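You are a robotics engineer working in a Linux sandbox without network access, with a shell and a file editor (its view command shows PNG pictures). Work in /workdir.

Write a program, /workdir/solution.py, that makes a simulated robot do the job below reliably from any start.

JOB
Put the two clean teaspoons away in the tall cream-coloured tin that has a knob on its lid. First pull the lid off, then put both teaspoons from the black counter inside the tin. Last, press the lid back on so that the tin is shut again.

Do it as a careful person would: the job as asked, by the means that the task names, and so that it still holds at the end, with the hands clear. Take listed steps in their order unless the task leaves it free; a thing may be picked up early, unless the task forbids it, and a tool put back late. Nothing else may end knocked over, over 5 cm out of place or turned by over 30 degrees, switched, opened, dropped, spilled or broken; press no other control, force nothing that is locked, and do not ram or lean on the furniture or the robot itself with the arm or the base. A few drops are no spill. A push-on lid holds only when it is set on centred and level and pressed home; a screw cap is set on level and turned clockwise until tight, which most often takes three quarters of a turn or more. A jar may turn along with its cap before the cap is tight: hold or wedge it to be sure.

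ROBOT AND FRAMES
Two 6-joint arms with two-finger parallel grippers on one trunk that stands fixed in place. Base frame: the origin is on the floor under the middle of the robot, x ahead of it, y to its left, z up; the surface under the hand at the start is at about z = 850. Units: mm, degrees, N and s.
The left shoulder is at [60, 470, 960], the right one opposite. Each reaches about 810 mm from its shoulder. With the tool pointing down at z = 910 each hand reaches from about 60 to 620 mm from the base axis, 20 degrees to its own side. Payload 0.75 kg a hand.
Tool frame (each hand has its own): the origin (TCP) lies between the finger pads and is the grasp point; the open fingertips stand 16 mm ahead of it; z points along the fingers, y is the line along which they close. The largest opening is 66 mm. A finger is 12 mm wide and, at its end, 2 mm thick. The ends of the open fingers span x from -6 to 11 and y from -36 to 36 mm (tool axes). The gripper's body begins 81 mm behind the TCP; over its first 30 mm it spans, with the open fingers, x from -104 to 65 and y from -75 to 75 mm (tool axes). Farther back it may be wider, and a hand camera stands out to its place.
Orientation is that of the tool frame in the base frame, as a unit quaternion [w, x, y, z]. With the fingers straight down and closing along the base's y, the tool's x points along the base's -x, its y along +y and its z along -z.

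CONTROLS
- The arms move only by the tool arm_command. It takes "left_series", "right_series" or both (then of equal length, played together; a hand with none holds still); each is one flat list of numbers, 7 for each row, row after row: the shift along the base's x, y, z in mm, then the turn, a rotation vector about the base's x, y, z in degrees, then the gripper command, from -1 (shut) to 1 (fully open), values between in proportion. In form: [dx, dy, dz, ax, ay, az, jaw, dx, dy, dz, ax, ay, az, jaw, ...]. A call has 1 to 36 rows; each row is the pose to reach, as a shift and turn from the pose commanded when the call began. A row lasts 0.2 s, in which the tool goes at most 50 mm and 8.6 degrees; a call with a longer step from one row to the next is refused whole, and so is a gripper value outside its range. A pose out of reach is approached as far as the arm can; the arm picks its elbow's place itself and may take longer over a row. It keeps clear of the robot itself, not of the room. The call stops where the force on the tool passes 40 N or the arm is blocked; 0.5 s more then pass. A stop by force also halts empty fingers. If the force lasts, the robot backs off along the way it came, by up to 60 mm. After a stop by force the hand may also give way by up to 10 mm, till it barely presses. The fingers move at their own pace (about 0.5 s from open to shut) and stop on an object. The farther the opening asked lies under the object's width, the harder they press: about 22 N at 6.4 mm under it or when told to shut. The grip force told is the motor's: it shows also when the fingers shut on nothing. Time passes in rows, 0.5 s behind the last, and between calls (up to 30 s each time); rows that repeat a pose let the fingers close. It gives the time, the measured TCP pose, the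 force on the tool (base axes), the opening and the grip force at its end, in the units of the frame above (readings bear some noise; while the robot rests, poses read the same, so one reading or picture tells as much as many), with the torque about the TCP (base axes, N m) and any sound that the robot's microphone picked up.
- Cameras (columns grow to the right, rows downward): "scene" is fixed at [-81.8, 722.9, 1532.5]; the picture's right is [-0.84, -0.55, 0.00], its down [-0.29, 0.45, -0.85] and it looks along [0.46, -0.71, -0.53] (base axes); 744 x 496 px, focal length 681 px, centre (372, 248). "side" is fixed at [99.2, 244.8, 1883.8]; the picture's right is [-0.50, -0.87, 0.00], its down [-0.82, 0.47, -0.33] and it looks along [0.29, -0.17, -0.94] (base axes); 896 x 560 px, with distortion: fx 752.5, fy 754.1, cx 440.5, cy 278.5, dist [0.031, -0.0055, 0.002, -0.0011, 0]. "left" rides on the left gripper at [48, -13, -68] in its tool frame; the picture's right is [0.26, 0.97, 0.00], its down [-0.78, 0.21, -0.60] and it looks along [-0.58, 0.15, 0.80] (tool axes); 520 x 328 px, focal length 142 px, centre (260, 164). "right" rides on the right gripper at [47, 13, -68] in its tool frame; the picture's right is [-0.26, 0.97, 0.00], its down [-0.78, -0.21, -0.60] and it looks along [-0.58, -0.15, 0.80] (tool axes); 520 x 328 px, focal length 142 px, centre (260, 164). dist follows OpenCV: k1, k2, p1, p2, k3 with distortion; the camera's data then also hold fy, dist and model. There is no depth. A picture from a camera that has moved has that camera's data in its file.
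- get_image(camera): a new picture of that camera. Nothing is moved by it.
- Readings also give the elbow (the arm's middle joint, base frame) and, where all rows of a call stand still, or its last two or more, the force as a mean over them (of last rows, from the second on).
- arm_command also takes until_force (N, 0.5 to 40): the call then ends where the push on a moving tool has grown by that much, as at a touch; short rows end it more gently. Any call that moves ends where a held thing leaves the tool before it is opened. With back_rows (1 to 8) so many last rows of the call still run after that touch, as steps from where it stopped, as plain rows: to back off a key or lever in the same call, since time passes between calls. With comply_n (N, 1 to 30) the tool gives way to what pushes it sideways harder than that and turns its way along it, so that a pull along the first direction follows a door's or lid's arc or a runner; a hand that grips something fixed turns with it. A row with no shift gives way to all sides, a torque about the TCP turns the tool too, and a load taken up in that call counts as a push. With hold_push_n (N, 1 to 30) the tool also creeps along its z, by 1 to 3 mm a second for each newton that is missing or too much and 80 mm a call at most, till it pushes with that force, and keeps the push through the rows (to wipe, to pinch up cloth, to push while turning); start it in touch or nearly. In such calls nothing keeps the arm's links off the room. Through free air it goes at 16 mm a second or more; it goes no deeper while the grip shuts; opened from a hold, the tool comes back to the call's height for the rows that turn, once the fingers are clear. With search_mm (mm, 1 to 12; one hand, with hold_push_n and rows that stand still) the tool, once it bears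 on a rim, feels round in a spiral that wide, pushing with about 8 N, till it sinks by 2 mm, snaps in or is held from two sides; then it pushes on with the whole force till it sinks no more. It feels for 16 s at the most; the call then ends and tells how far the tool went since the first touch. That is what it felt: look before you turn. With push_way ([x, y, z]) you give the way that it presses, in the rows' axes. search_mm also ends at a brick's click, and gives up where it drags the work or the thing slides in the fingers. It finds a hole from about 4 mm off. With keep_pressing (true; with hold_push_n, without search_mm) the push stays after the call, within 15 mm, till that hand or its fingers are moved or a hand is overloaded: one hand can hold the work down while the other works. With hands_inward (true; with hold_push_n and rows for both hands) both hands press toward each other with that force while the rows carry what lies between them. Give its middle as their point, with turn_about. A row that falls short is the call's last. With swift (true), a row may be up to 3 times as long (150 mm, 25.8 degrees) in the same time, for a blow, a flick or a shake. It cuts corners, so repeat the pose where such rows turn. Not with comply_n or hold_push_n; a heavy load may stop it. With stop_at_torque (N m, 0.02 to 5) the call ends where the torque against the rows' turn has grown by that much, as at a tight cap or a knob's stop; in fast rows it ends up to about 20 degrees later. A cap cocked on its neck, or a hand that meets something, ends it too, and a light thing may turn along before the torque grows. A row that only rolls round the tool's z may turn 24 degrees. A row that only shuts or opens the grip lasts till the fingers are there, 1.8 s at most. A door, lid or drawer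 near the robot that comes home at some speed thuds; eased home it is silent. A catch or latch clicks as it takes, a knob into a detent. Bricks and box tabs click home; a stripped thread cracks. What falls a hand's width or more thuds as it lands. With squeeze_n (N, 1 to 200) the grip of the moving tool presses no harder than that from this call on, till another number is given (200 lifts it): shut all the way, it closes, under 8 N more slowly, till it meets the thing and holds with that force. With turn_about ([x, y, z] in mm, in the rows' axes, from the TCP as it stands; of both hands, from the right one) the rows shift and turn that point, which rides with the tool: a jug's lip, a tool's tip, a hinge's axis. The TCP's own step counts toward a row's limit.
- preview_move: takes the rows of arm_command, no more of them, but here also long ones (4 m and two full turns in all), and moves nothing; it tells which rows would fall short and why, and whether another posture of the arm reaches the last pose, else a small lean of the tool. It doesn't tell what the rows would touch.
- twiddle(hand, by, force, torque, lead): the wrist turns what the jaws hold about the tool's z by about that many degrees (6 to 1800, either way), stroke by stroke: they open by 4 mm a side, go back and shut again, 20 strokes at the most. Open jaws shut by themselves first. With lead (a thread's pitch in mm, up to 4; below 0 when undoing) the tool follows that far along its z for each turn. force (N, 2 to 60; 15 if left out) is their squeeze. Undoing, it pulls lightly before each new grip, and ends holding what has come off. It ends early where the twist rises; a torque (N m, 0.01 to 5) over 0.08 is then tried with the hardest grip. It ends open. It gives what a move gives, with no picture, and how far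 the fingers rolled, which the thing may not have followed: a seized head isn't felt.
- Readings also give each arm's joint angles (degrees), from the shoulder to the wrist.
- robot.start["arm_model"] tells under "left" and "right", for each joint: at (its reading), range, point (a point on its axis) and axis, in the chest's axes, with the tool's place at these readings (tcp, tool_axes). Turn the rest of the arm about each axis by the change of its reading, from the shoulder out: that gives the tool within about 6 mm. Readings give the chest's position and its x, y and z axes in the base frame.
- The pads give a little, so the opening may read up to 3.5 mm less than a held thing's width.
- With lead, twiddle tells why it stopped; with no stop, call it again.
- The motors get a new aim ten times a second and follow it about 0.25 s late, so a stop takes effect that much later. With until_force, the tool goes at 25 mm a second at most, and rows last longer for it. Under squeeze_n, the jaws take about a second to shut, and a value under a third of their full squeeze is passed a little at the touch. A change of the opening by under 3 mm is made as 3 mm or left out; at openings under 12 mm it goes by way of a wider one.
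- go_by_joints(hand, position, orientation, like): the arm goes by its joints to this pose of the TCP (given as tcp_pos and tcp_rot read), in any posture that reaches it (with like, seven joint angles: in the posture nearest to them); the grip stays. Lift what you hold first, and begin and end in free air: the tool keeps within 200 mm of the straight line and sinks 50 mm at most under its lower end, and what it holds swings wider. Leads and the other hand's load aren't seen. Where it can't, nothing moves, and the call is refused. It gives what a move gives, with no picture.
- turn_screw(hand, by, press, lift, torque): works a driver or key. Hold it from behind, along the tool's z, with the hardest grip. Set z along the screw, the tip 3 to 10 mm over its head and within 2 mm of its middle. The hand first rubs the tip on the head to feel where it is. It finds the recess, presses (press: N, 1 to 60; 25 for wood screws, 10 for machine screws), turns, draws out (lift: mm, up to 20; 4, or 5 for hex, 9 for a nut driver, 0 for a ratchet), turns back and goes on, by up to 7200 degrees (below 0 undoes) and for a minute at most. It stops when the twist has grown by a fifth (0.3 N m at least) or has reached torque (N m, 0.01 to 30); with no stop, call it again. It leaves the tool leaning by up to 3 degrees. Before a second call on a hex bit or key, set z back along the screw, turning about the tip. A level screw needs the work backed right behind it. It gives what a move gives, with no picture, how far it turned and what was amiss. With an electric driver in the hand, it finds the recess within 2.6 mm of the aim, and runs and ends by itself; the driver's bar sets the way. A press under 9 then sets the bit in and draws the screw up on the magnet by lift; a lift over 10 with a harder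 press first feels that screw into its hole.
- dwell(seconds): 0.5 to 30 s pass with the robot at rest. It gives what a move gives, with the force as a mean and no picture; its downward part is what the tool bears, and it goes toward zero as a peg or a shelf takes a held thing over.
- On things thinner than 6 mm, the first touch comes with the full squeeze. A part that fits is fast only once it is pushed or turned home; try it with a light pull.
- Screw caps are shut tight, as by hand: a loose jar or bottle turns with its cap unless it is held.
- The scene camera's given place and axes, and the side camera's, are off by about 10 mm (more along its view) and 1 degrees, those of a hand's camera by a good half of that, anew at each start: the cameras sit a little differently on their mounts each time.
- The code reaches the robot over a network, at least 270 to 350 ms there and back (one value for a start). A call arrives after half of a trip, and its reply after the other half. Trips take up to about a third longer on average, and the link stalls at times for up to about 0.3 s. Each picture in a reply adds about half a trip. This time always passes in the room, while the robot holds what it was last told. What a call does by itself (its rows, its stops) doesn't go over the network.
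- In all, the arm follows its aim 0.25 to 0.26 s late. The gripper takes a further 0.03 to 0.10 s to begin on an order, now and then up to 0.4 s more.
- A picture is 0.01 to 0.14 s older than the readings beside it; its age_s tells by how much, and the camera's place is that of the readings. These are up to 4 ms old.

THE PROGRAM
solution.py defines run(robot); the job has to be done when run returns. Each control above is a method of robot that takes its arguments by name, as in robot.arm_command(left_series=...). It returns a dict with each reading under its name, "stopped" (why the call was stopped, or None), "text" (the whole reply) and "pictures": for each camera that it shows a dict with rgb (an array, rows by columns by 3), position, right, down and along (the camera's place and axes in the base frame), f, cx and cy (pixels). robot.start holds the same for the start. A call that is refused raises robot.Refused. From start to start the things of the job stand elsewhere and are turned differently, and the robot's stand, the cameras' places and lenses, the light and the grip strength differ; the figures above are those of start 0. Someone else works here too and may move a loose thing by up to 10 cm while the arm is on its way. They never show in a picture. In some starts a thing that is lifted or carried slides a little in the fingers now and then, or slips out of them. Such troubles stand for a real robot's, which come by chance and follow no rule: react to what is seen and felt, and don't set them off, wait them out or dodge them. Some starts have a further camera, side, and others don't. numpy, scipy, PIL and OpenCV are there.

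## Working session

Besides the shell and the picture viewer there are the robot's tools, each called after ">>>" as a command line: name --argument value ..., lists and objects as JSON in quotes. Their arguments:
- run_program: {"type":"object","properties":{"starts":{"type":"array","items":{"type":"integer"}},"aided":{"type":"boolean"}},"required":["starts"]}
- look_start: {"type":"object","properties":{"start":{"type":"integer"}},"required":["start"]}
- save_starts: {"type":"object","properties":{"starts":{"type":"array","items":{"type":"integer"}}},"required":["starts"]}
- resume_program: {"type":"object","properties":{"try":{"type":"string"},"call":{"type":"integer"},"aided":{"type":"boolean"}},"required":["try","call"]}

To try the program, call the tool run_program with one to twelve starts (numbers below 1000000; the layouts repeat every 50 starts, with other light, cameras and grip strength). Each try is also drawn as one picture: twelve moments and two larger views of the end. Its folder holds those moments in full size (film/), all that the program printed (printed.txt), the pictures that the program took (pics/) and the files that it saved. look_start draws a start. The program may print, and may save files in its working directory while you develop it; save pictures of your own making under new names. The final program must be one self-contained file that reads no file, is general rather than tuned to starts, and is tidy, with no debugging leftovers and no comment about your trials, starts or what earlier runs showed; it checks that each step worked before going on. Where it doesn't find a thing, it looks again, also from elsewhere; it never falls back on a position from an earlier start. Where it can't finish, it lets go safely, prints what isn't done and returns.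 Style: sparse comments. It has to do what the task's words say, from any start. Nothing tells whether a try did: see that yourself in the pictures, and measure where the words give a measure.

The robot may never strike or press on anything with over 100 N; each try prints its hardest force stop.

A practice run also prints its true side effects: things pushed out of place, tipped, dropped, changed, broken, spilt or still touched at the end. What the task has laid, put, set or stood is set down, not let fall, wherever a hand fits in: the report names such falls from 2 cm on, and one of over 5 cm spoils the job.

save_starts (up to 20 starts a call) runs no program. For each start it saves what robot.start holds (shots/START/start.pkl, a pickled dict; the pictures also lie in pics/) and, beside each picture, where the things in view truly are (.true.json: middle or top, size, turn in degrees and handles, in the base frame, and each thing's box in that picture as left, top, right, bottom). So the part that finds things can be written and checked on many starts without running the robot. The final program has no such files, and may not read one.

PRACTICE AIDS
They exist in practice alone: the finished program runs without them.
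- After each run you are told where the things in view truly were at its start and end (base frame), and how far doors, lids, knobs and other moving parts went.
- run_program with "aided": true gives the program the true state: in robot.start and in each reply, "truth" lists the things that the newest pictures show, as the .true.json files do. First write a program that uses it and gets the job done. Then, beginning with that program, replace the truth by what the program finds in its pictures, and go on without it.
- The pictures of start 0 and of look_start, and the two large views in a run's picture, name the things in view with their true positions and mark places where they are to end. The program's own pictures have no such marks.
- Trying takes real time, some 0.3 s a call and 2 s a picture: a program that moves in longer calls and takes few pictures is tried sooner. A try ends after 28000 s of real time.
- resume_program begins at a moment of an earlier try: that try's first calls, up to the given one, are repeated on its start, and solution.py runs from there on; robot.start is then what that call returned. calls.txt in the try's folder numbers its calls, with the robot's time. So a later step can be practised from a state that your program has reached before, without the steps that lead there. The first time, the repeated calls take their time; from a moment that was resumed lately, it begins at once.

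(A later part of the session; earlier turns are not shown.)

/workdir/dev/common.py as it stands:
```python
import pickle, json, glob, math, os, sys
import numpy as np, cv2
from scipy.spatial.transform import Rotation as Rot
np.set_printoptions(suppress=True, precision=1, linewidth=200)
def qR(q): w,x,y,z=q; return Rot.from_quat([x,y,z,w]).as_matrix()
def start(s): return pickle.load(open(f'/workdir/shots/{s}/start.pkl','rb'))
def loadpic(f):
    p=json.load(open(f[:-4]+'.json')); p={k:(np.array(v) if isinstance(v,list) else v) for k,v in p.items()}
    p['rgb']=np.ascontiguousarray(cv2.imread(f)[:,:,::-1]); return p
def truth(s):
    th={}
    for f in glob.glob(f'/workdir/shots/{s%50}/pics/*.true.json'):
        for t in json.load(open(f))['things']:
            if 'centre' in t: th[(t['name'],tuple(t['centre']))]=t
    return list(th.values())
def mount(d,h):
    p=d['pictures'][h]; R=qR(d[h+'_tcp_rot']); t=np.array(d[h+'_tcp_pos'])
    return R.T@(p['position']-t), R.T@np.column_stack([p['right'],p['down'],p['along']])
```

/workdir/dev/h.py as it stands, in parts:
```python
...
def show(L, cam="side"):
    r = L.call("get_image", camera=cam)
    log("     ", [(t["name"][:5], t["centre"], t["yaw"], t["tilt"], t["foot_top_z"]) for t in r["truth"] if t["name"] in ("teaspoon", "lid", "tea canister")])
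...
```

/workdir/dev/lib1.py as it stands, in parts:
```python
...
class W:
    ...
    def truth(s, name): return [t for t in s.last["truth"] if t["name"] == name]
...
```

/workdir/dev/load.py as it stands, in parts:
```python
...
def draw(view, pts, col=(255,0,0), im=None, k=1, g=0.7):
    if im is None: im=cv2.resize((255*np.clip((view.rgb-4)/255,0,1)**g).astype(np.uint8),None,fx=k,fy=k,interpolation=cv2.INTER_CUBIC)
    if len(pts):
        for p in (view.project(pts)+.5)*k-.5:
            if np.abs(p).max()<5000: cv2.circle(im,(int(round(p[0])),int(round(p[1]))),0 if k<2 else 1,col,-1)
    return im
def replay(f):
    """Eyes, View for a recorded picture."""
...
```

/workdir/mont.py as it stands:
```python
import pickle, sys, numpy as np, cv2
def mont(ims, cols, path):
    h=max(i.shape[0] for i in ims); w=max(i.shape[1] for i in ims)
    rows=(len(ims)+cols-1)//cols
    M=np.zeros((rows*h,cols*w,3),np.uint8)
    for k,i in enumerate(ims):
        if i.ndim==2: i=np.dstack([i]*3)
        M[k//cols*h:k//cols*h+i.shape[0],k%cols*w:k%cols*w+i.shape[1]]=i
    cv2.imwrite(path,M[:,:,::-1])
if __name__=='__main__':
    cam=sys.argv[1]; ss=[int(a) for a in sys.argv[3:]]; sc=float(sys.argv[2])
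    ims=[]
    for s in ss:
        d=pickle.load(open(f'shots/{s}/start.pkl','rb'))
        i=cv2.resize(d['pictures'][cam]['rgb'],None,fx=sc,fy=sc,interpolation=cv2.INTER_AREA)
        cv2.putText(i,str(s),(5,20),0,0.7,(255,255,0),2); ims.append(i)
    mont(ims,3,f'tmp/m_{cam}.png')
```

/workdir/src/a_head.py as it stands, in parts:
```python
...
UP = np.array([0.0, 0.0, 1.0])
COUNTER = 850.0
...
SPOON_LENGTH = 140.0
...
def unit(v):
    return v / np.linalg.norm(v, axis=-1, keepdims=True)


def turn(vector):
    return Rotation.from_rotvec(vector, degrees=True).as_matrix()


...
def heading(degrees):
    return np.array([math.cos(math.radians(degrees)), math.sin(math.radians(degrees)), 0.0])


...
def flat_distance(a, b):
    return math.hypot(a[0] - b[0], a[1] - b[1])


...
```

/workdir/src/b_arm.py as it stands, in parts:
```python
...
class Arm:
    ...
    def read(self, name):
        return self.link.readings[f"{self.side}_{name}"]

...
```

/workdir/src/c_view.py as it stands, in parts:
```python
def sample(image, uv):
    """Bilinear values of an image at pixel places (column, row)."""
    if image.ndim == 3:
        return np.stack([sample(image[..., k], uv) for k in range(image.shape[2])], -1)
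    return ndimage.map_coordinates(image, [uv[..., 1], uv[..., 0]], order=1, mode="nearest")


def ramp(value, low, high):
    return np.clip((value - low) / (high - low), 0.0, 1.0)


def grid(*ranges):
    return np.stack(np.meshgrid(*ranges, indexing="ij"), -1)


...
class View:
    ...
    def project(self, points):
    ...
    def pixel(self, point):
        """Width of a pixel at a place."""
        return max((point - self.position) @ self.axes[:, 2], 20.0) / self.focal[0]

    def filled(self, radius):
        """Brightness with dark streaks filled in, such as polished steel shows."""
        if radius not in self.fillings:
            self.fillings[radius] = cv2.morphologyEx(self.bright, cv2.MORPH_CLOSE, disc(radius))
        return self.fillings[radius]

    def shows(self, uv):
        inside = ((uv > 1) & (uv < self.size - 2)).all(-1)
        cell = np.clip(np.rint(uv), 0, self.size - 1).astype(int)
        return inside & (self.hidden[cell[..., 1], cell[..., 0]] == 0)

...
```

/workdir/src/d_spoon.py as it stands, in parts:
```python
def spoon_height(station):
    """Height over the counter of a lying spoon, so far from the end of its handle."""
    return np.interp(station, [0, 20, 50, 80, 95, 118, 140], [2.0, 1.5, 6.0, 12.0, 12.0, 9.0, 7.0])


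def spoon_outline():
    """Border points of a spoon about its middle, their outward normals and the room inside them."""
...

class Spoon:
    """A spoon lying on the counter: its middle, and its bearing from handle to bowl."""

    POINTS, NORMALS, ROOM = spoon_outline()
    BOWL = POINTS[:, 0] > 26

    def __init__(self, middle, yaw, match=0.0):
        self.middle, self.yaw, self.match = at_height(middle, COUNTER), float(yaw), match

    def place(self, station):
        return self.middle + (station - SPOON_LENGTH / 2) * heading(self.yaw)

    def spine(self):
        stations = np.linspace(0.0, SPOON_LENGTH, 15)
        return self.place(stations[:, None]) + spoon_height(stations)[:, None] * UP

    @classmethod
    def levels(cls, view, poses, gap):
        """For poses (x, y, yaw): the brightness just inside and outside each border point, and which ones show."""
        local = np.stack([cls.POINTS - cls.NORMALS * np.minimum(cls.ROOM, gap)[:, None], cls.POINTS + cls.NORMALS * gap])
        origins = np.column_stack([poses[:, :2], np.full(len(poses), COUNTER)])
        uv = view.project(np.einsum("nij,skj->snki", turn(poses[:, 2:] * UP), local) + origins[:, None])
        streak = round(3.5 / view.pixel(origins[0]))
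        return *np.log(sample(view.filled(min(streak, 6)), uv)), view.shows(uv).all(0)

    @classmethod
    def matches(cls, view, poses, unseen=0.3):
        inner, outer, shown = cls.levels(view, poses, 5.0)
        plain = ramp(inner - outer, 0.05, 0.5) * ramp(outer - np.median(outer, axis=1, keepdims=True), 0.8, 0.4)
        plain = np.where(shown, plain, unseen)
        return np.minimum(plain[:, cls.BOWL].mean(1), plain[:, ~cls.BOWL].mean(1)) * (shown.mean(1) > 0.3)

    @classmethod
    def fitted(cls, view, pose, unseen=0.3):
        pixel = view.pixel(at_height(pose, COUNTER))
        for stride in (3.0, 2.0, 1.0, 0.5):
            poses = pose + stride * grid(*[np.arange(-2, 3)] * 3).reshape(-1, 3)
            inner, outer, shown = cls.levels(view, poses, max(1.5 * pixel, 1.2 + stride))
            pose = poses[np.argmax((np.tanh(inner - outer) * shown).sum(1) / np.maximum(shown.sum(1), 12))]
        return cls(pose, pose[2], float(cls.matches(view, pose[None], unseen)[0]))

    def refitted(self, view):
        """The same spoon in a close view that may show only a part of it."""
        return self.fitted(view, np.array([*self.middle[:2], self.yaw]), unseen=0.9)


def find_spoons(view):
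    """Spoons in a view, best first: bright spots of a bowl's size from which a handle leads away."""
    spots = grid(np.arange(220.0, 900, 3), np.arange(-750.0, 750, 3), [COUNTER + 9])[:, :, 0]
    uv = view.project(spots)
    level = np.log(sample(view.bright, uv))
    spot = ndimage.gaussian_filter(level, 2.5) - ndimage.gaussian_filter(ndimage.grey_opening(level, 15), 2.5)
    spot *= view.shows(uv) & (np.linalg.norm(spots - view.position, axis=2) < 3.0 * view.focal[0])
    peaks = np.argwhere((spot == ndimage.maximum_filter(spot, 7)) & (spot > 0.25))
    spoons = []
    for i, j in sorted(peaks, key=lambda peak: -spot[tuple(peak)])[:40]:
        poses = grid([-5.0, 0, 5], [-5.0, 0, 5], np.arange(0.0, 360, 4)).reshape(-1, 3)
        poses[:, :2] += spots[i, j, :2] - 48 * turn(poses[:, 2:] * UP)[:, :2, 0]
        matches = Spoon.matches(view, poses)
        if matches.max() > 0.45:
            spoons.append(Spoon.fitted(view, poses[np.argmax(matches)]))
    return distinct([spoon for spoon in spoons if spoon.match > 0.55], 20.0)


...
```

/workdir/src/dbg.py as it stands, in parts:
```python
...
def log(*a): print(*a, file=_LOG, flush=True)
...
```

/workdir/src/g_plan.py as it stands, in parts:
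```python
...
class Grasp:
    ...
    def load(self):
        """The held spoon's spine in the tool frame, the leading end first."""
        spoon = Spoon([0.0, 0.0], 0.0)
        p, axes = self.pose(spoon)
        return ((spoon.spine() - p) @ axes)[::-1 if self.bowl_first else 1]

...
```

```bash
cd /workdir; cat src/g_plan.py src/h_job.py
```

```text
@dataclass
class Grasp:
    """How to pinch a spoon: how far from the handle's end, which end leads, and the fingers' lean toward that end."""

    station: float
    bowl_first: bool
    lean: float

    def pose(self, spoon):
        """The tool's pose with the fingertips on the counter."""
        axes = tool_axes(spoon.yaw + 180 * self.bowl_first, -self.lean)
        corners = finger_hull(0.0, 1)[:4] @ axes.T
        pinch = spoon.place(self.station) - at_height(axes @ (FINGERTIP - [0.1 * self.lean, 0.0, 0.0]), 0.0)
        return pinch - corners[:, 2].min() * UP, axes

    def load(self):
        """The held spoon's spine in the tool frame, the leading end first."""
        spoon = Spoon([0.0, 0.0], 0.0)
        p, axes = self.pose(spoon)
        return ((spoon.spine() - p) @ axes)[::-1 if self.bowl_first else 1]

    @property
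    def cost(self):
        return 0.3 * abs(self.lean) + 0.25 * abs(self.station - 40) + 20 * (not self.bowl_first)


GRASPS = [Grasp(station, bowl_first, lean)
          for bowl_first, stations in ((True, (30, 42, 55, 68)), (False, (55, 68, 80)))
          for station in stations for lean in (-30, -15, 0, 12, 24, 36)]


@dataclass
class Drop:
    """A straight way into the tin: the tool's places at its two ends, from the middle of the rim."""

    entry: np.ndarray
    end: np.ndarray
    axes: np.ndarray
    cost: float


class Planner:
    """Finds poses and ways that the arms reach without touching anything."""

    def __init__(self, arms, eyes, room):
        self.arms, self.eyes, self.room = arms, eyes, room

    def other(self, arm):
        return self.arms[arm is self.arms[0]]

    def gaps(self, arm, p, axes, points=None):
        """For tool poses: how near the forearm, the hand and its load come to things or to the other arm."""
        if points is None:
            points = np.vstack([HAND, finger_points(arm.opening), arm.load])
        points = placed(points, p, axes)
        gap = np.minimum(self.room.gap(points), points[..., 2] - COUNTER)
        other = self.other(arm)
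        elbow, wrist = other.chain.links(other.p, other.axes)
        gap = np.minimum(gap, rod_gap(points, elbow, wrist) - 55)
        gap = np.minimum(gap, rod_gap(points, wrist, other.p - 50 * other.axes[:, 2]) - 90)
        elbow, wrist = arm.chain.links(p, axes)
        return np.minimum(gap.min(-1), self.room.gap(0.3 * elbow + 0.7 * wrist) - 40)

    def route(self, arm, p, axes, pace):
        """Postures from the present one to a pose, over an arch as high as needed."""
        if not arm.chain.reaches(p, axes):
            raise Failure(f"the {arm.side} hand cannot reach {np.round(p).tolist()}")
        start, goal, routes = arm.q, arm.chain.inverse(p, axes), []
        for rise in (0, 4, 8, 13, 19, 26, 34):
            raised = np.clip([start, goal] + rise * np.array([0, -1, 0, 0, 1, 0]), Chain.LOWEST, Chain.HIGHEST)
            corners = np.vstack([start, raised, goal] if rise else [start, goal])
            lengths = np.append(0, np.cumsum(np.abs(np.diff(corners, axis=0) / [1, 1, 1, 1.8, 1.8, 1.8]).max(1)))
            parts = np.linspace(0, 1, math.ceil(1.3 * lengths[-1] / pace) + 2)
            parts -= 0.7 * np.sin(2 * np.pi * parts) / (2 * np.pi) * 0.6
            path = np.column_stack([np.interp(parts * lengths[-1], lengths, column) for column in corners.T])
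            places, turns = arm.chain.forward(path)
            gaps = self.gaps(arm, places, turns)
            needed = [gaps[end] - 5 + 0.25 * np.linalg.norm(places - places[end], axis=1) for end in (0, -1)]
            spare = (gaps - np.minimum(28, np.minimum(*needed))).min()
            if spare >= 0:
                return path[1:]
            routes.append((spare, path[1:]))
        spare, path = max(routes, key=lambda route: route[0])
        log("  tight route", spare)  #D
        if spare < -18:
            raise Failure(f"no free way for the {arm.side} hand")
        return path

    def vantage(self, arm, target, swing=0.0, nearest=235):
        """A pose from which the hand's camera sees a place just past the fingertips."""
        azimuth = arm.azimuth(target) + swing
        for distance, dip in itertools.product(range(nearest, 600, 20), (44, 36, 52, 28, 62)):
            axes = tool_axes(azimuth, 80 - dip)
            camera = target - distance * tool_axes(azimuth, 90 - dip)[:, 2]
            p = camera - axes @ self.eyes.mounts[arm.side][0]
            if arm.chain.reaches(p, axes) and self.gaps(arm, p, axes) > 35:
                return p, axes
        raise Failure(f"the {arm.side} hand finds no place to look from")

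    def knob_pose(self, arm, knob, tilt):
        axes = tool_axes(arm.azimuth(knob), tilt)
        return knob - axes @ [3.0, 0.0, 2.0], axes

    def knob_tilt(self, arm):
        """The steepest hold on the knob in which the arm can lift the lid off the tin."""
        for tilt in (48, 52, 56, 60, 64):
            if arm.chain.reaches(*self.knob_pose(arm, at_height(self.room.tin, LID_SHUT + KNOB_RISE + 40), tilt)):
                return tilt
        raise Failure("the tin is out of reach")

    def lid_spot(self, arm, tilt, spoons):
        """A bare place for the lid, near the tin but out of the way of the spoons."""
        tin = self.room.tin
        front = min([tin[0]] + [spoon.middle[0] + 60 for spoon in spoons])
        for radius, apart in ((100, 190), (85, 160), (72, 120)):
            spots = [spot for spot in self.room.bare_spots(radius)
                     if spot[0] >= front and flat_distance(spot, tin) > 150
                     and all(flat_distance(spot, spoon.middle) > apart for spoon in spoons)]
            for spot in sorted(spots, key=lambda spot: flat_distance(spot, tin) + 0.4 * flat_distance(spot, arm.shoulder)):
                p, axes = self.knob_pose(arm, spot + KNOB_RISE * UP, tilt)
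                places = np.array([p, p + 150 * UP, p - 70 * axes[:, 2] + 10 * UP, p + 25 * heading(arm.azimuth(p))])
                if arm.chain.reaches(places, axes).all() and self.gaps(arm, places, axes, HAND).min() > 15:
                    return spot
        raise Failure("no free place for the lid")

    def grasp_gap(self, arm, grasp, spoon):
        """How much room a grasp and the way down to it leave; negative where the arm cannot do it."""
        p, axes = grasp.pose(spoon)
        places = p + np.array([0.0, 35, 70, 105])[:, None] * UP
        if not arm.chain.reaches(places, axes).all() or not arm.chain.reaches(p - 12 * UP, axes):
            return -1.0
        fingers = placed(finger_points(SPOON_OPENING), places, axes)
        return min(self.gaps(arm, places, axes, HAND).min(), self.room.gap(fingers[fingers[..., 2] > COUNTER + 50]).min(),
                   post_gap(fingers, self.room.tin, TIN_RADIUS, RIM).min())

    def drop(self, arm, load):
        """The way into the tin that lets a held spoon go lowest, slanted so that it settles under the rim."""
        tin, azimuth = self.room.tin, arm.azimuth(self.room.tin)
        ahead, spine = heading(azimuth), load[0] - load[-1]
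        points = np.vstack([HAND, finger_points(RELEASE_OPENING)])
        slant, foot, height, back = grid([-20, -12, 12, 19, 26], np.arange(0.0, 29, 7), np.arange(14.0, 100, 7),
                                         [0.0, 0.5, 1.0]).reshape(-1, 4).T
        foot = foot * np.sign(slant)
        mouth = foot - back * np.tan(np.radians(slant)) * (TIN_HEIGHT + 18 - height)
        axes = turn((math.degrees(math.atan2(spine[2], spine[0])) - slant)[:, None] * heading(azimuth + 90)) @ tool_axes(azimuth, 90)
        end = foot[:, None] * ahead + (height - TIN_HEIGHT)[:, None] * UP - axes @ load[0]
        entry = mouth[:, None] * ahead + 18 * UP - axes @ load[0]
        tail = (end + axes @ load[-1]) @ ahead
        cost = height + 0.8 * np.abs(mouth) + 0.7 * np.abs(np.abs(foot) - 14) + 1.5 * np.maximum(np.abs(tail) - 30, 0)
        usable = (np.abs(mouth) < 25) & (np.abs(tail) < 44)
        for place in (entry + 4 * ahead, end + 4 * ahead):
            usable &= arm.chain.reaches(tin + place, axes)
        for k in sorted(np.flatnonzero(usable), key=lambda k: cost[k]):
            hand = placed(points, tin + np.linspace(end[k], entry[k], 3), axes[k])
            if post_gap(hand, tin, TIN_RADIUS, RIM, hollow=True).min() > 14 and self.room.clutter_gap(hand).min() > 10:
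                return Drop(entry[k], end[k], axes[k], cost[k])
        return None

    def grasps(self, spoon):
        """Possible grasps of a spoon as (cost, arm, grasp), the best first."""
        options = [(self.grasp_gap(arm, grasp, spoon), arm, grasp) for arm in self.arms for grasp in GRASPS]
        return sorted(((grasp.cost + 2 * max(28 - gap, 0), arm, grasp) for gap, arm, grasp in options if gap > 9),
                      key=lambda option: option[0])

    def drop_costs(self):
        drops = {(arm.side, id(grasp)): self.drop(arm, grasp.load()) for arm in self.arms for grasp in GRASPS}
        return {key: drop.cost for key, drop in drops.items() if drop}

    def direct(self, spoon, costs):
        """The best (cost, arm, grasp) that takes a spoon straight into the tin, if there is one."""
        return min(((cost + costs[arm.side, id(grasp)], arm, grasp) for cost, arm, grasp in self.grasps(spoon)
                    if (arm.side, id(grasp)) in costs), key=lambda option: option[0], default=None)


class Job:
    def __init__(self, robot):
        self.link = Link(robot)
        self.arms = [Arm(self.link, side) for side in ("left", "right")]
        self.eyes = Eyes(self.link, self.arms)
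        self.room = Room()
        self.plan = Planner(self.arms, self.eyes, self.room)
        self.spoons, self.stowed = [], 0

    # Getting about

    def travel(self, arm, p, axes):
        arm.follow(self.plan.route(arm, p, axes, 3.0 if len(arm.load) else 4.5))
        arm.report("travel", p)  #D

    def perch(self, arm, inward, out, tilt, up=145.0):
        """Goes high over the counter, turned by so many degrees toward the robot's middle."""
        azimuth = -inward * np.sign(arm.shoulder[1])
        self.travel(arm, arm.shoulder + out * heading(azimuth) + up * UP, tool_axes(azimuth, tilt))

    def park(self, arm):
        self.perch(arm, 0, 330, 20, up=190.0)

    def look_at(self, arm, target, swing=0.0):
        if arm.opening < MAX_OPENING and not len(arm.load):
            arm.grip(MAX_OPENING)
        self.travel(arm, *self.plan.vantage(arm, target, swing))
        return self.eyes.look(arm.side)

    # Finding things

    def survey(self):
        views = []
        for arm in self.arms:
            arm.sync()
            for inward, tilt in ((18, 55), (5, 65), (30, 60)):
                self.perch(arm, inward, 440, tilt, up=200.0)
                if self.eyes.calibrate(arm):
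                    break
            for place in ((45, 450, 24), (45, 400, 0), (15, 500, 15)):
                self.perch(arm, *place)
                views.append(self.eyes.look(arm.side))
            self.park(arm)
        fixed = [self.eyes.look(name) for name in self.eyes.fixed]
        sightings = [(view, tin) for view in views + fixed if (tin := find_round(view, SHUT_TIN, RIM))]
        if not sightings:
            raise Failure("the tin is nowhere to be seen")
        self.room.tin = at_height(np.median([tin.origin for _, tin in sightings], axis=0), RIM)
        self.room.lid = at_height(self.room.tin, LID_SHUT)
        for arm in self.arms:
            for swing in (-22, 22):
                view = self.look_at(arm, self.room.tin - 35 * UP, swing)
                views.append(view)
                if tin := find_round(view, SHUT_TIN, RIM):
                    sightings.append((view, tin))
            own = [(view, tin) for view, tin in sightings if view.name == arm.side]
            if own:
                skew = hand_skew(own)
                log("skew", arm.side, len(own), turn_vector(skew))  #D
                arm.unskew(skew)
                for view in views:
                    if view.name == arm.side:
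                        view.unskew(skew)
            self.park(arm)
        for view in views:
            self.room.carve(view)
        self.room.forget(self.room.tin, TIN_RADIUS + 30)
        self.spoons = distinct([spoon for view in views + fixed for spoon in find_spoons(view) if spoon.match > 0.8], 60.0)
        log("spoons", [(s.middle, s.yaw, s.match) for s in self.spoons])  #D

    def locate(self, arm, shape, origin, swing=0.0):
        view = self.look_at(arm, origin + shape[0][1].mean(0) / 2, swing)
        found = Round(shape, origin).fit(view, 25.0)
        if not found.fits(view):
            found = find_round(view, shape, origin[2])
        if found is None:
            raise Failure("not found")
        found = Round(shape, found.origin, found.axis).fit(view, 6.0)
        check(self, found)  #D
        return found

    # The lid

    def take_lid(self, arm, origin, tilt):
        """Closes in on the knob by sight and grips it; gives the lid's pose in the tool frame."""
        for back in (70.0, 30.0):
            p, axes = self.plan.knob_pose(arm, origin + KNOB_RISE * UP, tilt)
            if back > 50:
                self.travel(arm, p - back * axes[:, 2] + 8 * UP, axes)
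            else:
                arm.move(p - back * axes[:, 2], axes)
            view = self.eyes.look(arm.side)
            lid = Round(LID, origin).fit(view, 10.0, 6.0, 3.0)
            check(self, lid)  #D
            origin = lid.origin
        p, axes = self.plan.knob_pose(arm, origin + KNOB_RISE * UP, tilt)
        arm.settle(p, axes)
        arm.grip(0.0)
        if not 14 < arm.width < 25:
            raise Failure("the fingers missed the knob")
        self.room.lid = None
        arm.load = (origin + revolve(CAP)[::3] - arm.p) @ arm.axes
        self.upright = UP @ arm.axes
        self.seen_upright = None
        return self.held_lid(arm, (origin - arm.p) @ arm.axes, UP @ arm.axes)

    def held_lid(self, arm, origin, axis):
        lid = Round(LID, arm.p + arm.axes @ origin, arm.axes @ axis).fit(self.eyes.look(arm.side), 4.0, 4.0, 4.0)
        check(self, lid)  #D
        seen = lid.axis @ arm.axes
        if self.seen_upright is None:
            self.seen_upright = seen
        return (lid.origin - arm.p) @ arm.axes, turn(np.degrees(np.cross(self.seen_upright, seen))) @ self.upright

    def lid_pose(self, arm, hold, origin, lean=np.zeros(3)):
        """The tool's pose that puts the held lid's origin at a place, turned by lean from level."""
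        axes = tool_axes(arm.azimuth(origin), math.degrees(math.acos(-hold[1][2])))
        axes = turn(lean) @ turn(np.degrees(np.cross(axes @ hold[1], UP))) @ axes
        return origin - axes @ hold[0], axes

    def open_tin(self):
        arm = min(self.arms, key=lambda arm: flat_distance(arm.shoulder, self.room.tin))
        self.room.tin = at_height(self.locate(arm, SHUT_TIN, self.room.tin).origin, RIM)
        tilt = self.plan.knob_tilt(arm)
        spot = self.plan.lid_spot(arm, tilt, self.spoons)
        hold = self.take_lid(arm, at_height(self.room.tin, LID_SHUT), tilt)
        arm.move(arm.p + 38 * UP, step=6.0, free=False)
        hold = self.held_lid(arm, *hold)
        self.travel(arm, *self.lid_pose(arm, hold, spot + 30 * UP))
        p, axes = self.lid_pose(arm, hold, spot)
        log("set lid", arm.press(p, axes, 2.5, 15))
        arm.relax()
        arm.load = np.zeros((0, 3))
        arm.grip(MAX_OPENING)
        arm.move(arm.p - 60 * axes[:, 2] + 15 * UP)
        self.room.lid = spot
        self.room.lid = at_height(Round(LID, spot).fit(self.eyes.look(arm.side), 12.0).origin, COUNTER)
        self.room.tin = at_height(self.locate(arm, OPEN_TIN, self.room.tin).origin, RIM)
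        self.park(arm)

    def close_tin(self):
        arm = min(self.arms, key=lambda arm: flat_distance(arm.shoulder, self.room.tin))
        self.room.tin = at_height(self.locate(arm, OPEN_TIN, self.room.tin).origin, RIM)
        tilt = self.plan.knob_tilt(arm)
        self.travel(arm, *self.plan.knob_pose(arm, self.room.tin + (KNOB_RISE + 25) * UP, tilt))
        rim = Round(OPEN_TIN, self.room.tin).fit(self.eyes.look(arm.side), 8.0, 6.0, 3.0)
        check(self, rim)  #D
        lid = self.locate(arm, LID, self.room.lid)
        hold = self.take_lid(arm, lid.origin, tilt)
        arm.move(arm.p + 25 * UP, step=8.0, free=False)
        low = -heading(arm.azimuth(rim.origin))
        lean = 12 * np.cross(UP, low)
        self.travel(arm, *self.lid_pose(arm, hold, rim.origin + 32 * UP))
        hold = self.held_lid(arm, *hold)
        arm.move(*self.lid_pose(arm, hold, rim.origin + 14 * low + 26 * UP, lean))
        arm.settle(*self.lid_pose(arm, hold, rim.origin + 14 * low + 16 * UP, lean))
        for shift, rise, part in ((14, 4, 1), (-3, 4, 1), (-6, -7, 0), (0, -8, 0)):
            arm.move(*self.lid_pose(arm, hold, rim.origin + shift * low + rise * UP, part * lean), step=4.0, free=False)
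        p, axes = self.lid_pose(arm, hold, rim.origin - 14 * UP)
        log("pressed", arm.press(p, axes, 14, 18), arm.p - p, self.link.sounds)
        arm.relax()
        arm.load = np.zeros((0, 3))
        arm.grip(MAX_OPENING)
        arm.move(arm.p - 60 * axes[:, 2] + 15 * UP)
        self.room.lid = at_height(self.room.tin, LID_SHUT)
        self.locate(arm, SHUT_TIN, self.room.tin)
        self.park(arm)

    # The spoons

    def take_spoon(self, arm, grasp, spoon):
        p, axes = grasp.pose(spoon)
        self.travel(arm, p + 100 * UP, axes)
        spoon = min(find_spoons(self.eyes.look(arm.side)), key=lambda seen: flat_distance(seen.middle, spoon.middle))
        check(self, spoon)  #D
        p, axes = grasp.pose(spoon)
        arm.opening = SPOON_OPENING
        arm.move(p + 100 * UP, axes)
        arm.move(p + 28 * UP, axes)
        spoon = spoon.refitted(self.eyes.look(arm.side))
        check(self, spoon)  #D
        p, axes = grasp.pose(spoon)
        arm.move(p + 8 * UP, axes, 8.0)
        log("touch", arm.press(p, axes, 2.5, 15), arm.p - p)
        arm.relax()
        arm.grip(0.0)
        arm.load = grasp.load()
        arm.move(p + 25 * UP, axes, 8.0, free=False)
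        arm.move(p + 100 * UP, axes)
        self.eyes.look(arm.side)

    def stow(self, spoon):
        _, arm, grasp = self.plan.direct(spoon, self.plan.drop_costs())
        log("stow", arm.side, grasp)
        self.room.tin = at_height(self.locate(arm, OPEN_TIN, self.room.tin).origin, RIM)
        self.take_spoon(arm, grasp, spoon)
        drop = self.plan.drop(arm, arm.load)
        self.travel(arm, self.room.tin + drop.entry, drop.axes)
        arm.settle(self.room.tin + drop.entry, drop.axes, 3.0)
        spoon_check(self, arm)  #D
        arm.move(self.room.tin + drop.end, drop.axes, 12.0, free=False)
        spoon_check(self, arm)  #D
        arm.load = np.zeros((0, 3))
        arm.grip(RELEASE_OPENING if grasp.bowl_first else 44.0)
        arm.move(self.room.tin + drop.entry, drop.axes, free=False)
        self.locate(arm, OPEN_TIN, self.room.tin)
        self.park(arm)


def run(robot):
    job = Job(robot)
    job.survey()
    job.open_tin()
    for spoon in job.spoons[:2]:
        job.stow(spoon)
    job.close_tin()
```

```bash
cd /workdir; ls start0/pics runs | head -60; cat dev/load.py dev/vs.py dev/lg.sh; cat tmp/p1.py; ls shots | head -70 | tr '\n' ' '
```

```text
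runs:
004_start1
005_start1
006_start1
006_start4
007_start1
008_start1
009_start0
009_start12
009_start17
009_start2
009_start25
009_start33
009_start4
009_start9
010_start1
011_start1
012_start5
013_start5
014_start1
015_start1
016_start1
016_start26
016_start7
017_start1
017_start26
017_start7
018_start1
018_start12
019_start1
019_start12
020_start0
020_start17
020_start25
020_start33
020_start41
020_start9
021_start9
022_start1
022_start9
023_start133
023_start217
023_start9

start0/pics:
000_left.json
000_left.png
000_right.json
000_right.png
000_scene.json
000_scene.png
000_side.json
000_side.png
import os, sys, glob, json, pickle
_cwd=os.getcwd(); os.chdir('/workdir/tmp')
for _f in sorted(glob.glob('/workdir/src/[a-z]_*.py')):
    exec(compile(open(_f).read(),_f,'exec'),globals())
    if _f.endswith('a_head.py'): exec(open('/workdir/src/dbg.py').read(),globals())
os.chdir(_cwd)
sys.path[:0]=['/workdir','/workdir/dev']
from common import start, loadpic, truth, qR
from mont import mont
def draw(view, pts, col=(255,0,0), im=None, k=1, g=0.7):
    if im is None: im=cv2.resize((255*np.clip((view.rgb-4)/255,0,1)**g).astype(np.uint8),None,fx=k,fy=k,interpolation=cv2.INTER_CUBIC)
    if len(pts):
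        for p in (view.project(pts)+.5)*k-.5:
            if np.abs(p).max()<5000: cv2.circle(im,(int(round(p[0])),int(round(p[1]))),0 if k<2 else 1,col,-1)
    return im
def replay(f):
    """Eyes, View for a recorded picture."""
    name, picture, r, mounts, neutral, count = pickle.load(open(f,'rb'))
    class Rb: start=dict(r, pictures={'left':picture,'right':picture})
    L=Link(Rb); arms=[Arm(L,s) for s in('left','right')]; E=Eyes(L,arms); E.mounts=mounts; E.neutral=neutral
    if isinstance(count,tuple):
        for a,k in zip(arms,count[1]): a.unskew(k)
    global record; record=lambda *a:None
    v=E.look(name,picture); v.name=name; v.truth=r.get('truth'); v.file=f
    return E,v
def views(run): return [replay(f)[1] for f in sorted(glob.glob(f'/workdir/runs/{run}/v*.pkl'))]
def masked(v,k=1):
    im=draw(v,[],k=1); c,_=cv2.findContours(v.hidden,cv2.RETR_LIST,cv2.CHAIN_APPROX_SIMPLE); cv2.drawContours(im,c,-1,(0,255,255),1); return cv2.resize(im,None,fx=k,fy=k,interpolation=cv2.INTER_AREA)
# usage: vs.py run cols scale n1 n2 ...  (masked views)
exec(open('/workdir/dev/load.py').read())
run=glob.glob(f'/workdir/runs/{sys.argv[1]}*')[0]; ims=[]
for n in sys.argv[4:]:
    v=replay(glob.glob(f'{run}/v{int(n):03d}_*.pkl')[0])[1]; im=masked(v) if not os.environ.get('RAW') else draw(v,[])
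    k=float(sys.argv[3])*520/im.shape[1]; im=cv2.resize(im,None,fx=k,fy=k,interpolation=cv2.INTER_AREA if k<1 else cv2.INTER_CUBIC); cv2.putText(im,n,(4,16),0,.55,(255,255,0),1); ims.append(im)
mont(ims,int(sys.argv[2]),'/workdir/tmp/s.png')
#!/bin/bash
# usage: lg.sh run from-pattern n
f=$(ls -d /workdir/runs/$1*|head -1)/dbg.txt
sed 's/ e=\[.*//; s/array(//g; s/  */ /g; s/\[ /[/g; s/ t=[0-9.]*//' $f | { if [ -z "$F" ]; then sed 's/ F=\[[^]]*\]//'; else cat; fi; } | grep -v "^ view" | cut -c1-170 | sed -n "/$2/,\$p" | head -${3:-60}
exec(open('/workdir/dev/load.py').read())
import time
def world(s,tin=None):
    d=start(s); T=truth(s)
    class Rb: start=d
    L=Link(Rb); arms=[Arm(L,h) for h in('left','right')]; E=Eyes(L,arms); R=Room(); R.seen[:]=True; R.empty[:]=True
    for a,sg in zip(arms,(1,-1)):
        p=a.shoulder+heading(25*sg)*330+200*UP; L.readings[a.side+'_tcp_pos']=p; x,y,z,w=Rotation.from_matrix(tool_axes(25*sg,15)).as_quat(); L.readings[a.side+'_tcp_rot']=[w,x,y,z]
    R.tin=at_height([t for t in T if t['name']=='tea canister'][0]['centre'],RIM) if tin is None else tin
    sp=sorted([Spoon(t['centre'],t['yaw']) for t in T if t['name']=='teaspoon'],key=lambda x:-x.middle[1]); sh=sp[0].middle-[410,200,850]
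    for c,r,h in (((330,0),44,130),((350,-360),50,100),((598,-412),65,110),((569,519),30,60),((750,500),90,80),((340,-215),35,45)):
        R.empty[post_gap(R.cells,np.array(c)+sh[:2],r,850+h)==0]=False
    clean=R.empty[...,0]&(R.cells[:,:,0,0]>260+sh[0])
    for x in sp+[None]: clean&=(np.min([np.linalg.norm(R.cells[:,:,0,:2]-q[:2],axis=2) for q in x.spine()],0)>15) if x else post_gap(R.cells[:,:,0],R.tin,60,1e4)>0
    R.space=8*ndimage.distance_transform_edt(np.pad(clean,1))[1:-1,1:-1]
    return Planner(arms,E,R),sp
if __name__=='__main__':
  for s in range(50):
    t0=time.time(); P,sp=world(s); a=min(P.arms,key=lambda a:flat_distance(a.shoulder,P.room.tin)); tilt=P.knob_tilt(a)
    spot=P.lid_spot(a,tilt,sp); P.room.lid=spot; C=P.drop_costs(); out=[]
    for x in sp:
        o=P.direct(x,C)
        if o is None: out.append(f'NONE({len(P.grasps(x))})'); continue
        c,arm,g=o; d=P.drop(arm,g.load()); tip=d.end+d.axes@g.load()[0]
        out.append(f"{arm.side[0]}{int(flat_distance(arm.shoulder,P.room.tin))} {'B' if g.bowl_first else 'H'}{g.station}/{g.lean} gap{P.grasp_gap(arm,g,x):.0f} h{tip[2]+135:.0f} t{math.degrees(math.acos(-d.axes[2,2])):.0f}")
    print(s,tilt,(spot-P.room.tin)[:2].round(),' | '.join(out),f'{time.time()-t0:.0f}s')
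0 1 10 11 12 13 14 15 16 17 18 19 2 20 21 22 23 24 25 26 27 28 29 3 30 31 32 33 34 35 36 37 38 39 4 40 41 42 43 44 45 46 47 48 49 5 6 7 8 9 
```

View /workdir/start0/pics/000_scene.png

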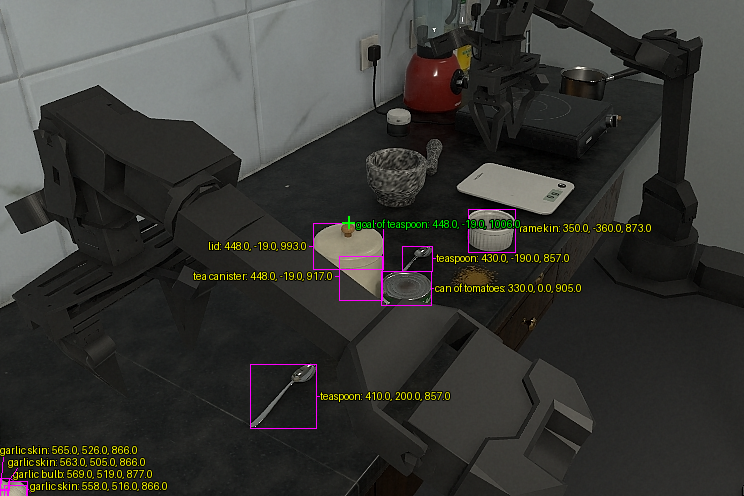

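View /workdir/start0/pics/000_side.png

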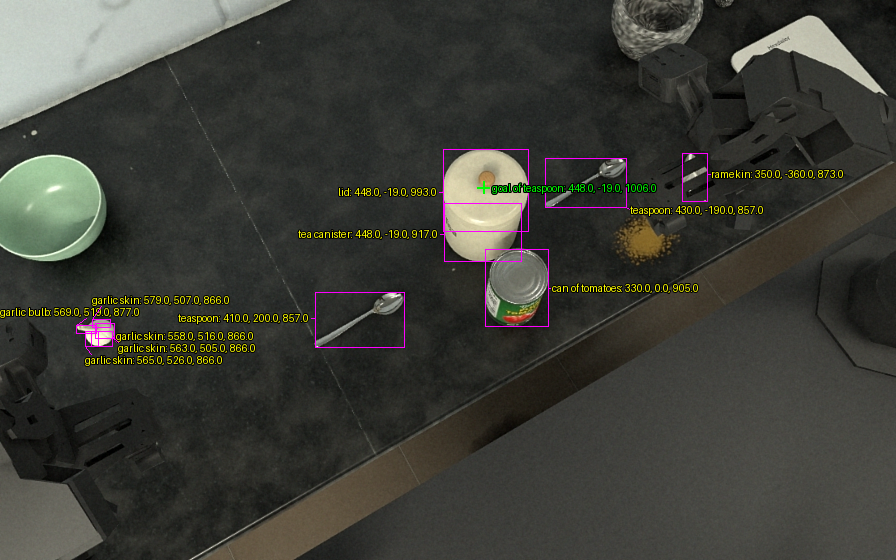

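```bash
cd /workdir; cat > tmp/lay2.py <<'E'
exec(open('/workdir/dev/load.py').read())
for s in range(50):
    T=truth(s); tin=[t for t in T if t['name']=='tea canister'][0]['centre']
    sp=sorted([t for t in T if t['name']=='teaspoon'],key=lambda t:-t['centre'][1])
    sh=np.array(sp[0]['centre'][:2])-[410,200]
    print(s,'tin',np.round(tin[:2]).astype(int),'rel',np.round(np.array(tin[:2])-sh).astype(int),'shift',np.round(sh).astype(int),'DL',int(flat_distance(tin,[60,470])),'DR',int(flat_distance(tin,[60,-470])),[(np.round(t['centre'][:2]-sh).astype(int).tolist(),round(t['yaw'])) for t in sp[1:]])
E
python3 tmp/lay2.py
```

```text
0 tin [448 -19] rel [448 -19] shift [0 0] DL 624 DR 594 [([430, -190], -90)]
1 tin [569 -12] rel [569  38] shift [  0 -50] DL 701 DR 684 [([430, -190], -90)]
2 tin [550  32] rel [ 550 -118] shift [  0 150] DL 657 DR 701 [([430, -190], -90)]
3 tin [527  36] rel [477  36] shift [50  0] DL 637 DR 688 [([430, -190], -90)]
4 tin [637 126] rel [537 126] shift [100   0] DL 671 DR 829 [([430, -190], -90)]
5 tin [616  98] rel [616  48] shift [ 0 50] DL 668 DR 794 [([430, -190], -90)]
6 tin [556 -28] rel [556  22] shift [  0 -50] DL 702 DR 664 [([430, -190], -90)]
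7 tin [552  19] rel [552 -31] shift [ 0 50] DL 667 DR 693 [([430, -190], -90)]
8 tin [571  22] rel [571  72] shift [  0 -50] DL 679 DR 709 [([430, -190], -90)]
9 tin [594 109] rel [544 109] shift [50  0] DL 644 DR 787 [([430, -190], -90)]
10 tin [ 639 -112] rel [ 589 -112] shift [50  0] DL 820 DR 680 [([430, -190], -90)]
11 tin [585 -50] rel [585   0] shift [  0 -50] DL 738 DR 672 [([430, -190], -90)]
12 tin [ 606 -121] rel [ 556 -121] shift [50  0] DL 804 DR 648 [([430, -190], -90)]
13 tin [629 118] rel [579 118] shift [50  0] DL 669 DR 818 [([430, -190], -90)]
14 tin [495 -83] rel [495 -33] shift [  0 -50] DL 703 DR 582 [([430, -190], -90)]
15 tin [564  19] rel [564 -31] shift [ 0 50] DL 676 DR 702 [([430, -190], -90)]
16 tin [584  79] rel [534  79] shift [50  0] DL 653 DR 758 [([430, -190], -90)]
17 tin [645 152] rel [595 102] shift [50 50] DL 665 DR 853 [([430, -190], -90)]
18 tin [502  58] rel [452   8] shift [50 50] DL 604 DR 688 [([430, -190], -90)]
19 tin [481  72] rel [481  22] shift [ 0 50] DL 579 DR 686 [([430, -190], -90)]
20 tin [574  12] rel [574 -38] shift [ 0 50] DL 688 DR 704 [([430, -190], -90)]
21 tin [571 -12] rel [571 -62] shift [ 0 50] DL 702 DR 686 [([430, -190], -90)]
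22 tin [552  24] rel [502  24] shift [50  0] DL 664 DR 697 [([430, -190], -90)]
23 tin [600  23] rel [600 -27] shift [ 0 50] DL 701 DR 731 [([430, -190], -90)]
24 tin [625 -69] rel [575 -19] shift [ 50 -50] DL 780 DR 692 [([430, -190], -90)]
25 tin [ 570 -145] rel [ 520 -145] shift [50  0] DL 798 DR 604 [([430, -190], -90)]
26 tin [521 -50] rel [521 -50] shift [0 0] DL 694 DR 623 [([430, -190], -90)]
27 tin [566  -4] rel [566  46] shift [  0 -50] DL 693 DR 687 [([430, -190], -90)]
28 tin [459 -70] rel [459 -20] shift [  0 -50] DL 671 DR 564 [([430, -190], -90)]
29 tin [620 -77] rel [620 -27] shift [  0 -50] DL 782 DR 684 [([430, -190], -90)]
30 tin [554 -59] rel [554  -9] shift [  0 -50] DL 723 DR 642 [([430, -190], -90)]
31 tin [588  57] rel [538  57] shift [50  0] DL 670 DR 745 [([430, -190], -90)]
32 tin [578 -51] rel [578  -1] shift [  0 -50] DL 734 DR 666 [([430, -190], -90)]
33 tin [ 657 -155] rel [ 557 -105] shift [100 -50] DL 864 DR 675 [([430, -190], -90)]
34 tin [548   0] rel [548  50] shift [  0 -50] DL 677 DR 677 [([430, -190], -90)]
35 tin [583  43] rel [583  93] shift [  0 -50] DL 675 DR 732 [([430, -190], -90)]
36 tin [574 -26] rel [574  24] shift [  0 -50] DL 714 DR 679 [([430, -190], -90)]
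37 tin [579   7] rel [579 -43] shift [ 0 50] DL 695 DR 704 [([430, -190], -90)]
38 tin [603  49] rel [603  -1] shift [ 0 50] DL 687 DR 751 [([430, -190], -90)]
39 tin [541  86] rel [541  36] shift [ 0 50] DL 615 DR 735 [([430, -190], -90)]
40 tin [622  68] rel [622  18] shift [ 0 50] DL 690 DR 778 [([430, -190], -90)]
41 tin [531  83] rel [531 133] shift [  0 -50] DL 609 DR 726 [([430, -190], -90)]
42 tin [562 -16] rel [512 -16] shift [50  0] DL 698 DR 676 [([430, -190], -90)]
43 tin [574 -95] rel [524 -95] shift [50  0] DL 763 DR 636 [([430, -190], -90)]
44 tin [627 -76] rel [577 -26] shift [ 50 -50] DL 787 DR 690 [([430, -190], -90)]
45 tin [563  28] rel [563  78] shift [  0 -50] DL 669 DR 707 [([430, -190], -90)]
46 tin [594 -68] rel [594 -18] shift [  0 -50] DL 758 DR 668 [([430, -190], -90)]
47 tin [569 126] rel [569  76] shift [ 0 50] DL 614 DR 783 [([430, -190], -90)]
48 tin [546 -35] rel [546 -85] shift [ 0 50] DL 700 DR 652 [([430, -190], -90)]
49 tin [607  68] rel [557 118] shift [ 50 -50] DL 678 DR 767 [([430, -190], -90)]
```

```bash
cd /workdir; python3 - <<'E'
import re
s=open('src/d_spoon.py').read()
a=s.index('class Spoon:'); b=s.index('def find_spoons')
s=s[:a]+'''class Spoon:
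    """A spoon lying on the counter: the point under its middle, and its bearing from handle to bowl."""

    POINTS, NORMALS, ROOM = spoon_outline()
    BOWL = POINTS[:, 0] > 26

    def __init__(self, middle, yaw, match=0.0):
        self.middle, self.yaw, self.match = np.array(middle, float), float(yaw), match

    def place(self, station):
        return self.middle + (station - SPOON_LENGTH / 2) * heading(self.yaw)

    def spine(self):
        stations = np.linspace(0.0, SPOON_LENGTH, 15)
        return self.place(stations[:, None]) + spoon_height(stations)[:, None] * UP

    @classmethod
    def levels(cls, view, poses, gap):
        """For poses (x, y, z, yaw): the brightness just inside and outside each border point, and which ones show."""
        local = np.stack([cls.POINTS - cls.NORMALS * np.minimum(cls.ROOM, gap)[:, None], cls.POINTS + cls.NORMALS * gap])
        uv = view.project(np.einsum("nij,skj->snki", turn(poses[:, 3:] * UP), local) + poses[:, None, :3])
        streak = round(3.5 / view.pixel(poses[0, :3]))
        return *np.log(sample(view.filled(min(streak, 6)), uv)), view.shows(uv).all(0)

    @classmethod
    def matches(cls, view, poses, unseen=0.3):
        inner, outer, shown = cls.levels(view, poses, 5.0)
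        plain = ramp(inner - outer, 0.05, 0.5) * ramp(outer - np.median(outer, axis=1, keepdims=True), 0.8, 0.4)
        plain = np.where(shown, plain, unseen)
        return np.minimum(plain[:, cls.BOWL].mean(1), plain[:, ~cls.BOWL].mean(1)) * (shown.mean(1) > 0.3)

    def refitted(self, view, close=False):
        """The best pose near this one. A close view may show only a part, but it tells the distance too."""
        pose = np.append(self.middle, self.yaw)
        ways = np.vstack([np.eye(4)[[0, 1, 3]], np.append(1.5 * unit(self.middle - view.position), 0.0)])
        steps = grid(*[np.arange(-2, 3)] * 3, np.arange(-2, 3) if close else [0]).reshape(-1, 4) @ ways
        for stride in (3.0, 3.0, 2.0, 1.0, 0.5):
            poses = pose + stride * steps
            inner, outer, shown = self.levels(view, poses, max(1.5 * view.pixel(self.middle), 1.2 + stride))
            contrast = (np.tanh(inner - outer) * shown).sum(1) / np.maximum(shown.sum(1), 12)
            pose = poses[np.argmax(contrast - 0.01 * ((poses[:, 2] - self.middle[2]) / 8) ** 2)]
        return Spoon(pose[:3], pose[3], float(self.matches(view, pose[None], 0.9 if close else 0.3)[0]))


'''+s[b:]
s=s.replace('''        poses = grid([-5.0, 0, 5], [-5.0, 0, 5], np.arange(0.0, 360, 4)).reshape(-1, 3)
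        poses[:, :2] += spots[i, j, :2] - 48 * turn(poses[:, 2:] * UP)[:, :2, 0]
        matches = Spoon.matches(view, poses)
        if matches.max() > 0.45:
            spoons.append(Spoon.fitted(view, poses[np.argmax(matches)]))''','''        poses = grid([-5.0, 0, 5], [-5.0, 0, 5], [COUNTER], np.arange(0.0, 360, 4)).reshape(-1, 4)
        poses[:, :2] += spots[i, j, :2] - 48 * turn(poses[:, 3:] * UP)[:, :2, 0]
        matches = Spoon.matches(view, poses)
        if matches.max() > 0.45:
            pose = poses[np.argmax(matches)]
            spoons.append(Spoon(pose[:3], pose[3]).refitted(view))''')
open('src/d_spoon.py','w').write(s)
s=open('src/g_plan.py').read()
s=s.replace("spoon = Spoon([0.0, 0.0], 0.0)","spoon = Spoon(np.zeros(3), 0.0)")
open('src/g_plan.py','w').write(s)
E
sed -i "s/Spoon(t\['centre'\],t\['yaw'\])/Spoon(at_height(t['centre'],COUNTER),t['yaw'])/" tmp/p1.py
ls runs/022_start1 | tr '\n' ' '; grep -n "view\|= spoon" runs/022_start1/dbg.txt | sed -n '18,50p' | cut -c1-150
```

```text
calls.txt dbg.txt film film.png lag.txt pics printed.txt solution.py v001_left.pkl v002_left.pkl v003_left.pkl v004_right.pkl v005_right.pkl v006_right.pkl v007_scene.pkl v008_side.pkl v009_left.pkl v010_left.pkl v011_right.pkl v012_right.pkl v013_right.pkl v014_right.pkl v015_right.pkl v016_right.pkl v017_right.pkl v018_right.pkl v019_right.pkl v020_left.pkl v021_left.pkl v022_left.pkl v023_left.pkl v024_side.pkl v025_side.pkl v026_left.pkl v027_right.pkl v028_right.pkl v029_right.pkl v030_right.pkl v031_side.pkl v032_side.pkl v033_right.pkl v034_right.pkl v035_right.pkl v036_right.pkl v037_right.pkl v038_right.pkl v039_right.pkl v040_right.pkl v041_right.pkl 66:  view 18 right [60]
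68:  view 19 right [62]
73:  view 20 left [65]
76:  view 21 left [67]
77:    = spoon [412.3 151.  850. ] 269 0.74 ('err', array([2.3, 1. ]), -1)
80:  view 22 left [70]
81:    = spoon [409.3 148.  850. ] 269 0.8 ('err', array([-0.7, -2. ]), -1)
91:  view 23 left [79]
96:  view 24 side [84]
99:  view 25 side [86]
105:  view 26 left [91]
110:  view 27 right [94]
113:  view 28 right [96]
114:    = spoon [ 435.3 -243.5  850. ] 272 0.94 ('err', array([ 5.3, -3.5]), 2)
117:  view 29 right [99]
118:    = spoon [ 434.3 -238.   850. ] 272 0.9 ('err', array([4.3, 2. ]), 2)
127:  view 30 right [107]
132:  view 31 side [112]
135:  view 32 side [114]
141:  view 33 right [119]
145:  view 34 right [122]
148:  view 35 right [124]
151:  view 36 right [126]
154:  view 37 right [128]
157:  view 38 right [130]
161:  view 39 right [133]
165:  view 40 right [136]
186:  view 41 right [153]
```

```bash
cd /workdir; cat > tmp/r9.py <<'E'
exec(open('/workdir/dev/load.py').read())
ims=[]
for run,ns in (('022_start1',(21,22,28,29)),('022_start9',(21,22,28,29))):
    sp=None
    for n in ns:
        f=glob.glob(f'runs/{run}/v{n:03d}_*.pkl')
        if not f: continue
        v=replay(f[0])[1]
        if n in (21,28):
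            c=find_spoons(v); 
            if not c: continue
            sp=c[0]; print(run,n,'find',sp.middle,round(sp.yaw),round(sp.match,2))
        sp=sp.refitted(v,True); print('   ',sp.middle,round(sp.yaw),round(sp.match,2))
        ims.append(draw(v,sp.middle+Spoon.POINTS@turn(sp.yaw*UP).T,k=1))
mont(ims,3,'tmp/s.png')
E
python3 tmp/r9.py
```

```text
022_start1 21 find [412.3 151.  850. ] 269 0.74
    [412.1 149.8 847.1] 269 0.72
    [409.7 146.8 852.7] 269 0.84
022_start1 28 find [ 435.3 -243.5  850. ] 272 0.94
    [ 435.1 -241.5  855.1] 272 0.94
    [ 433.7 -237.9  853.7] 272 0.91
022_start9 21 find [466.3 221.5 850. ] 270 0.65
    [466.1 216.2 838. ] 270 0.68
    [457.5 204.8 836.6] 270 0.75
022_start9 28 find [ 479.2 -192.   850. ] 270 0.97
    [ 479.1 -192.   852.2] 270 0.98
    [ 480.4 -194.3  853.7] 270 0.97
```

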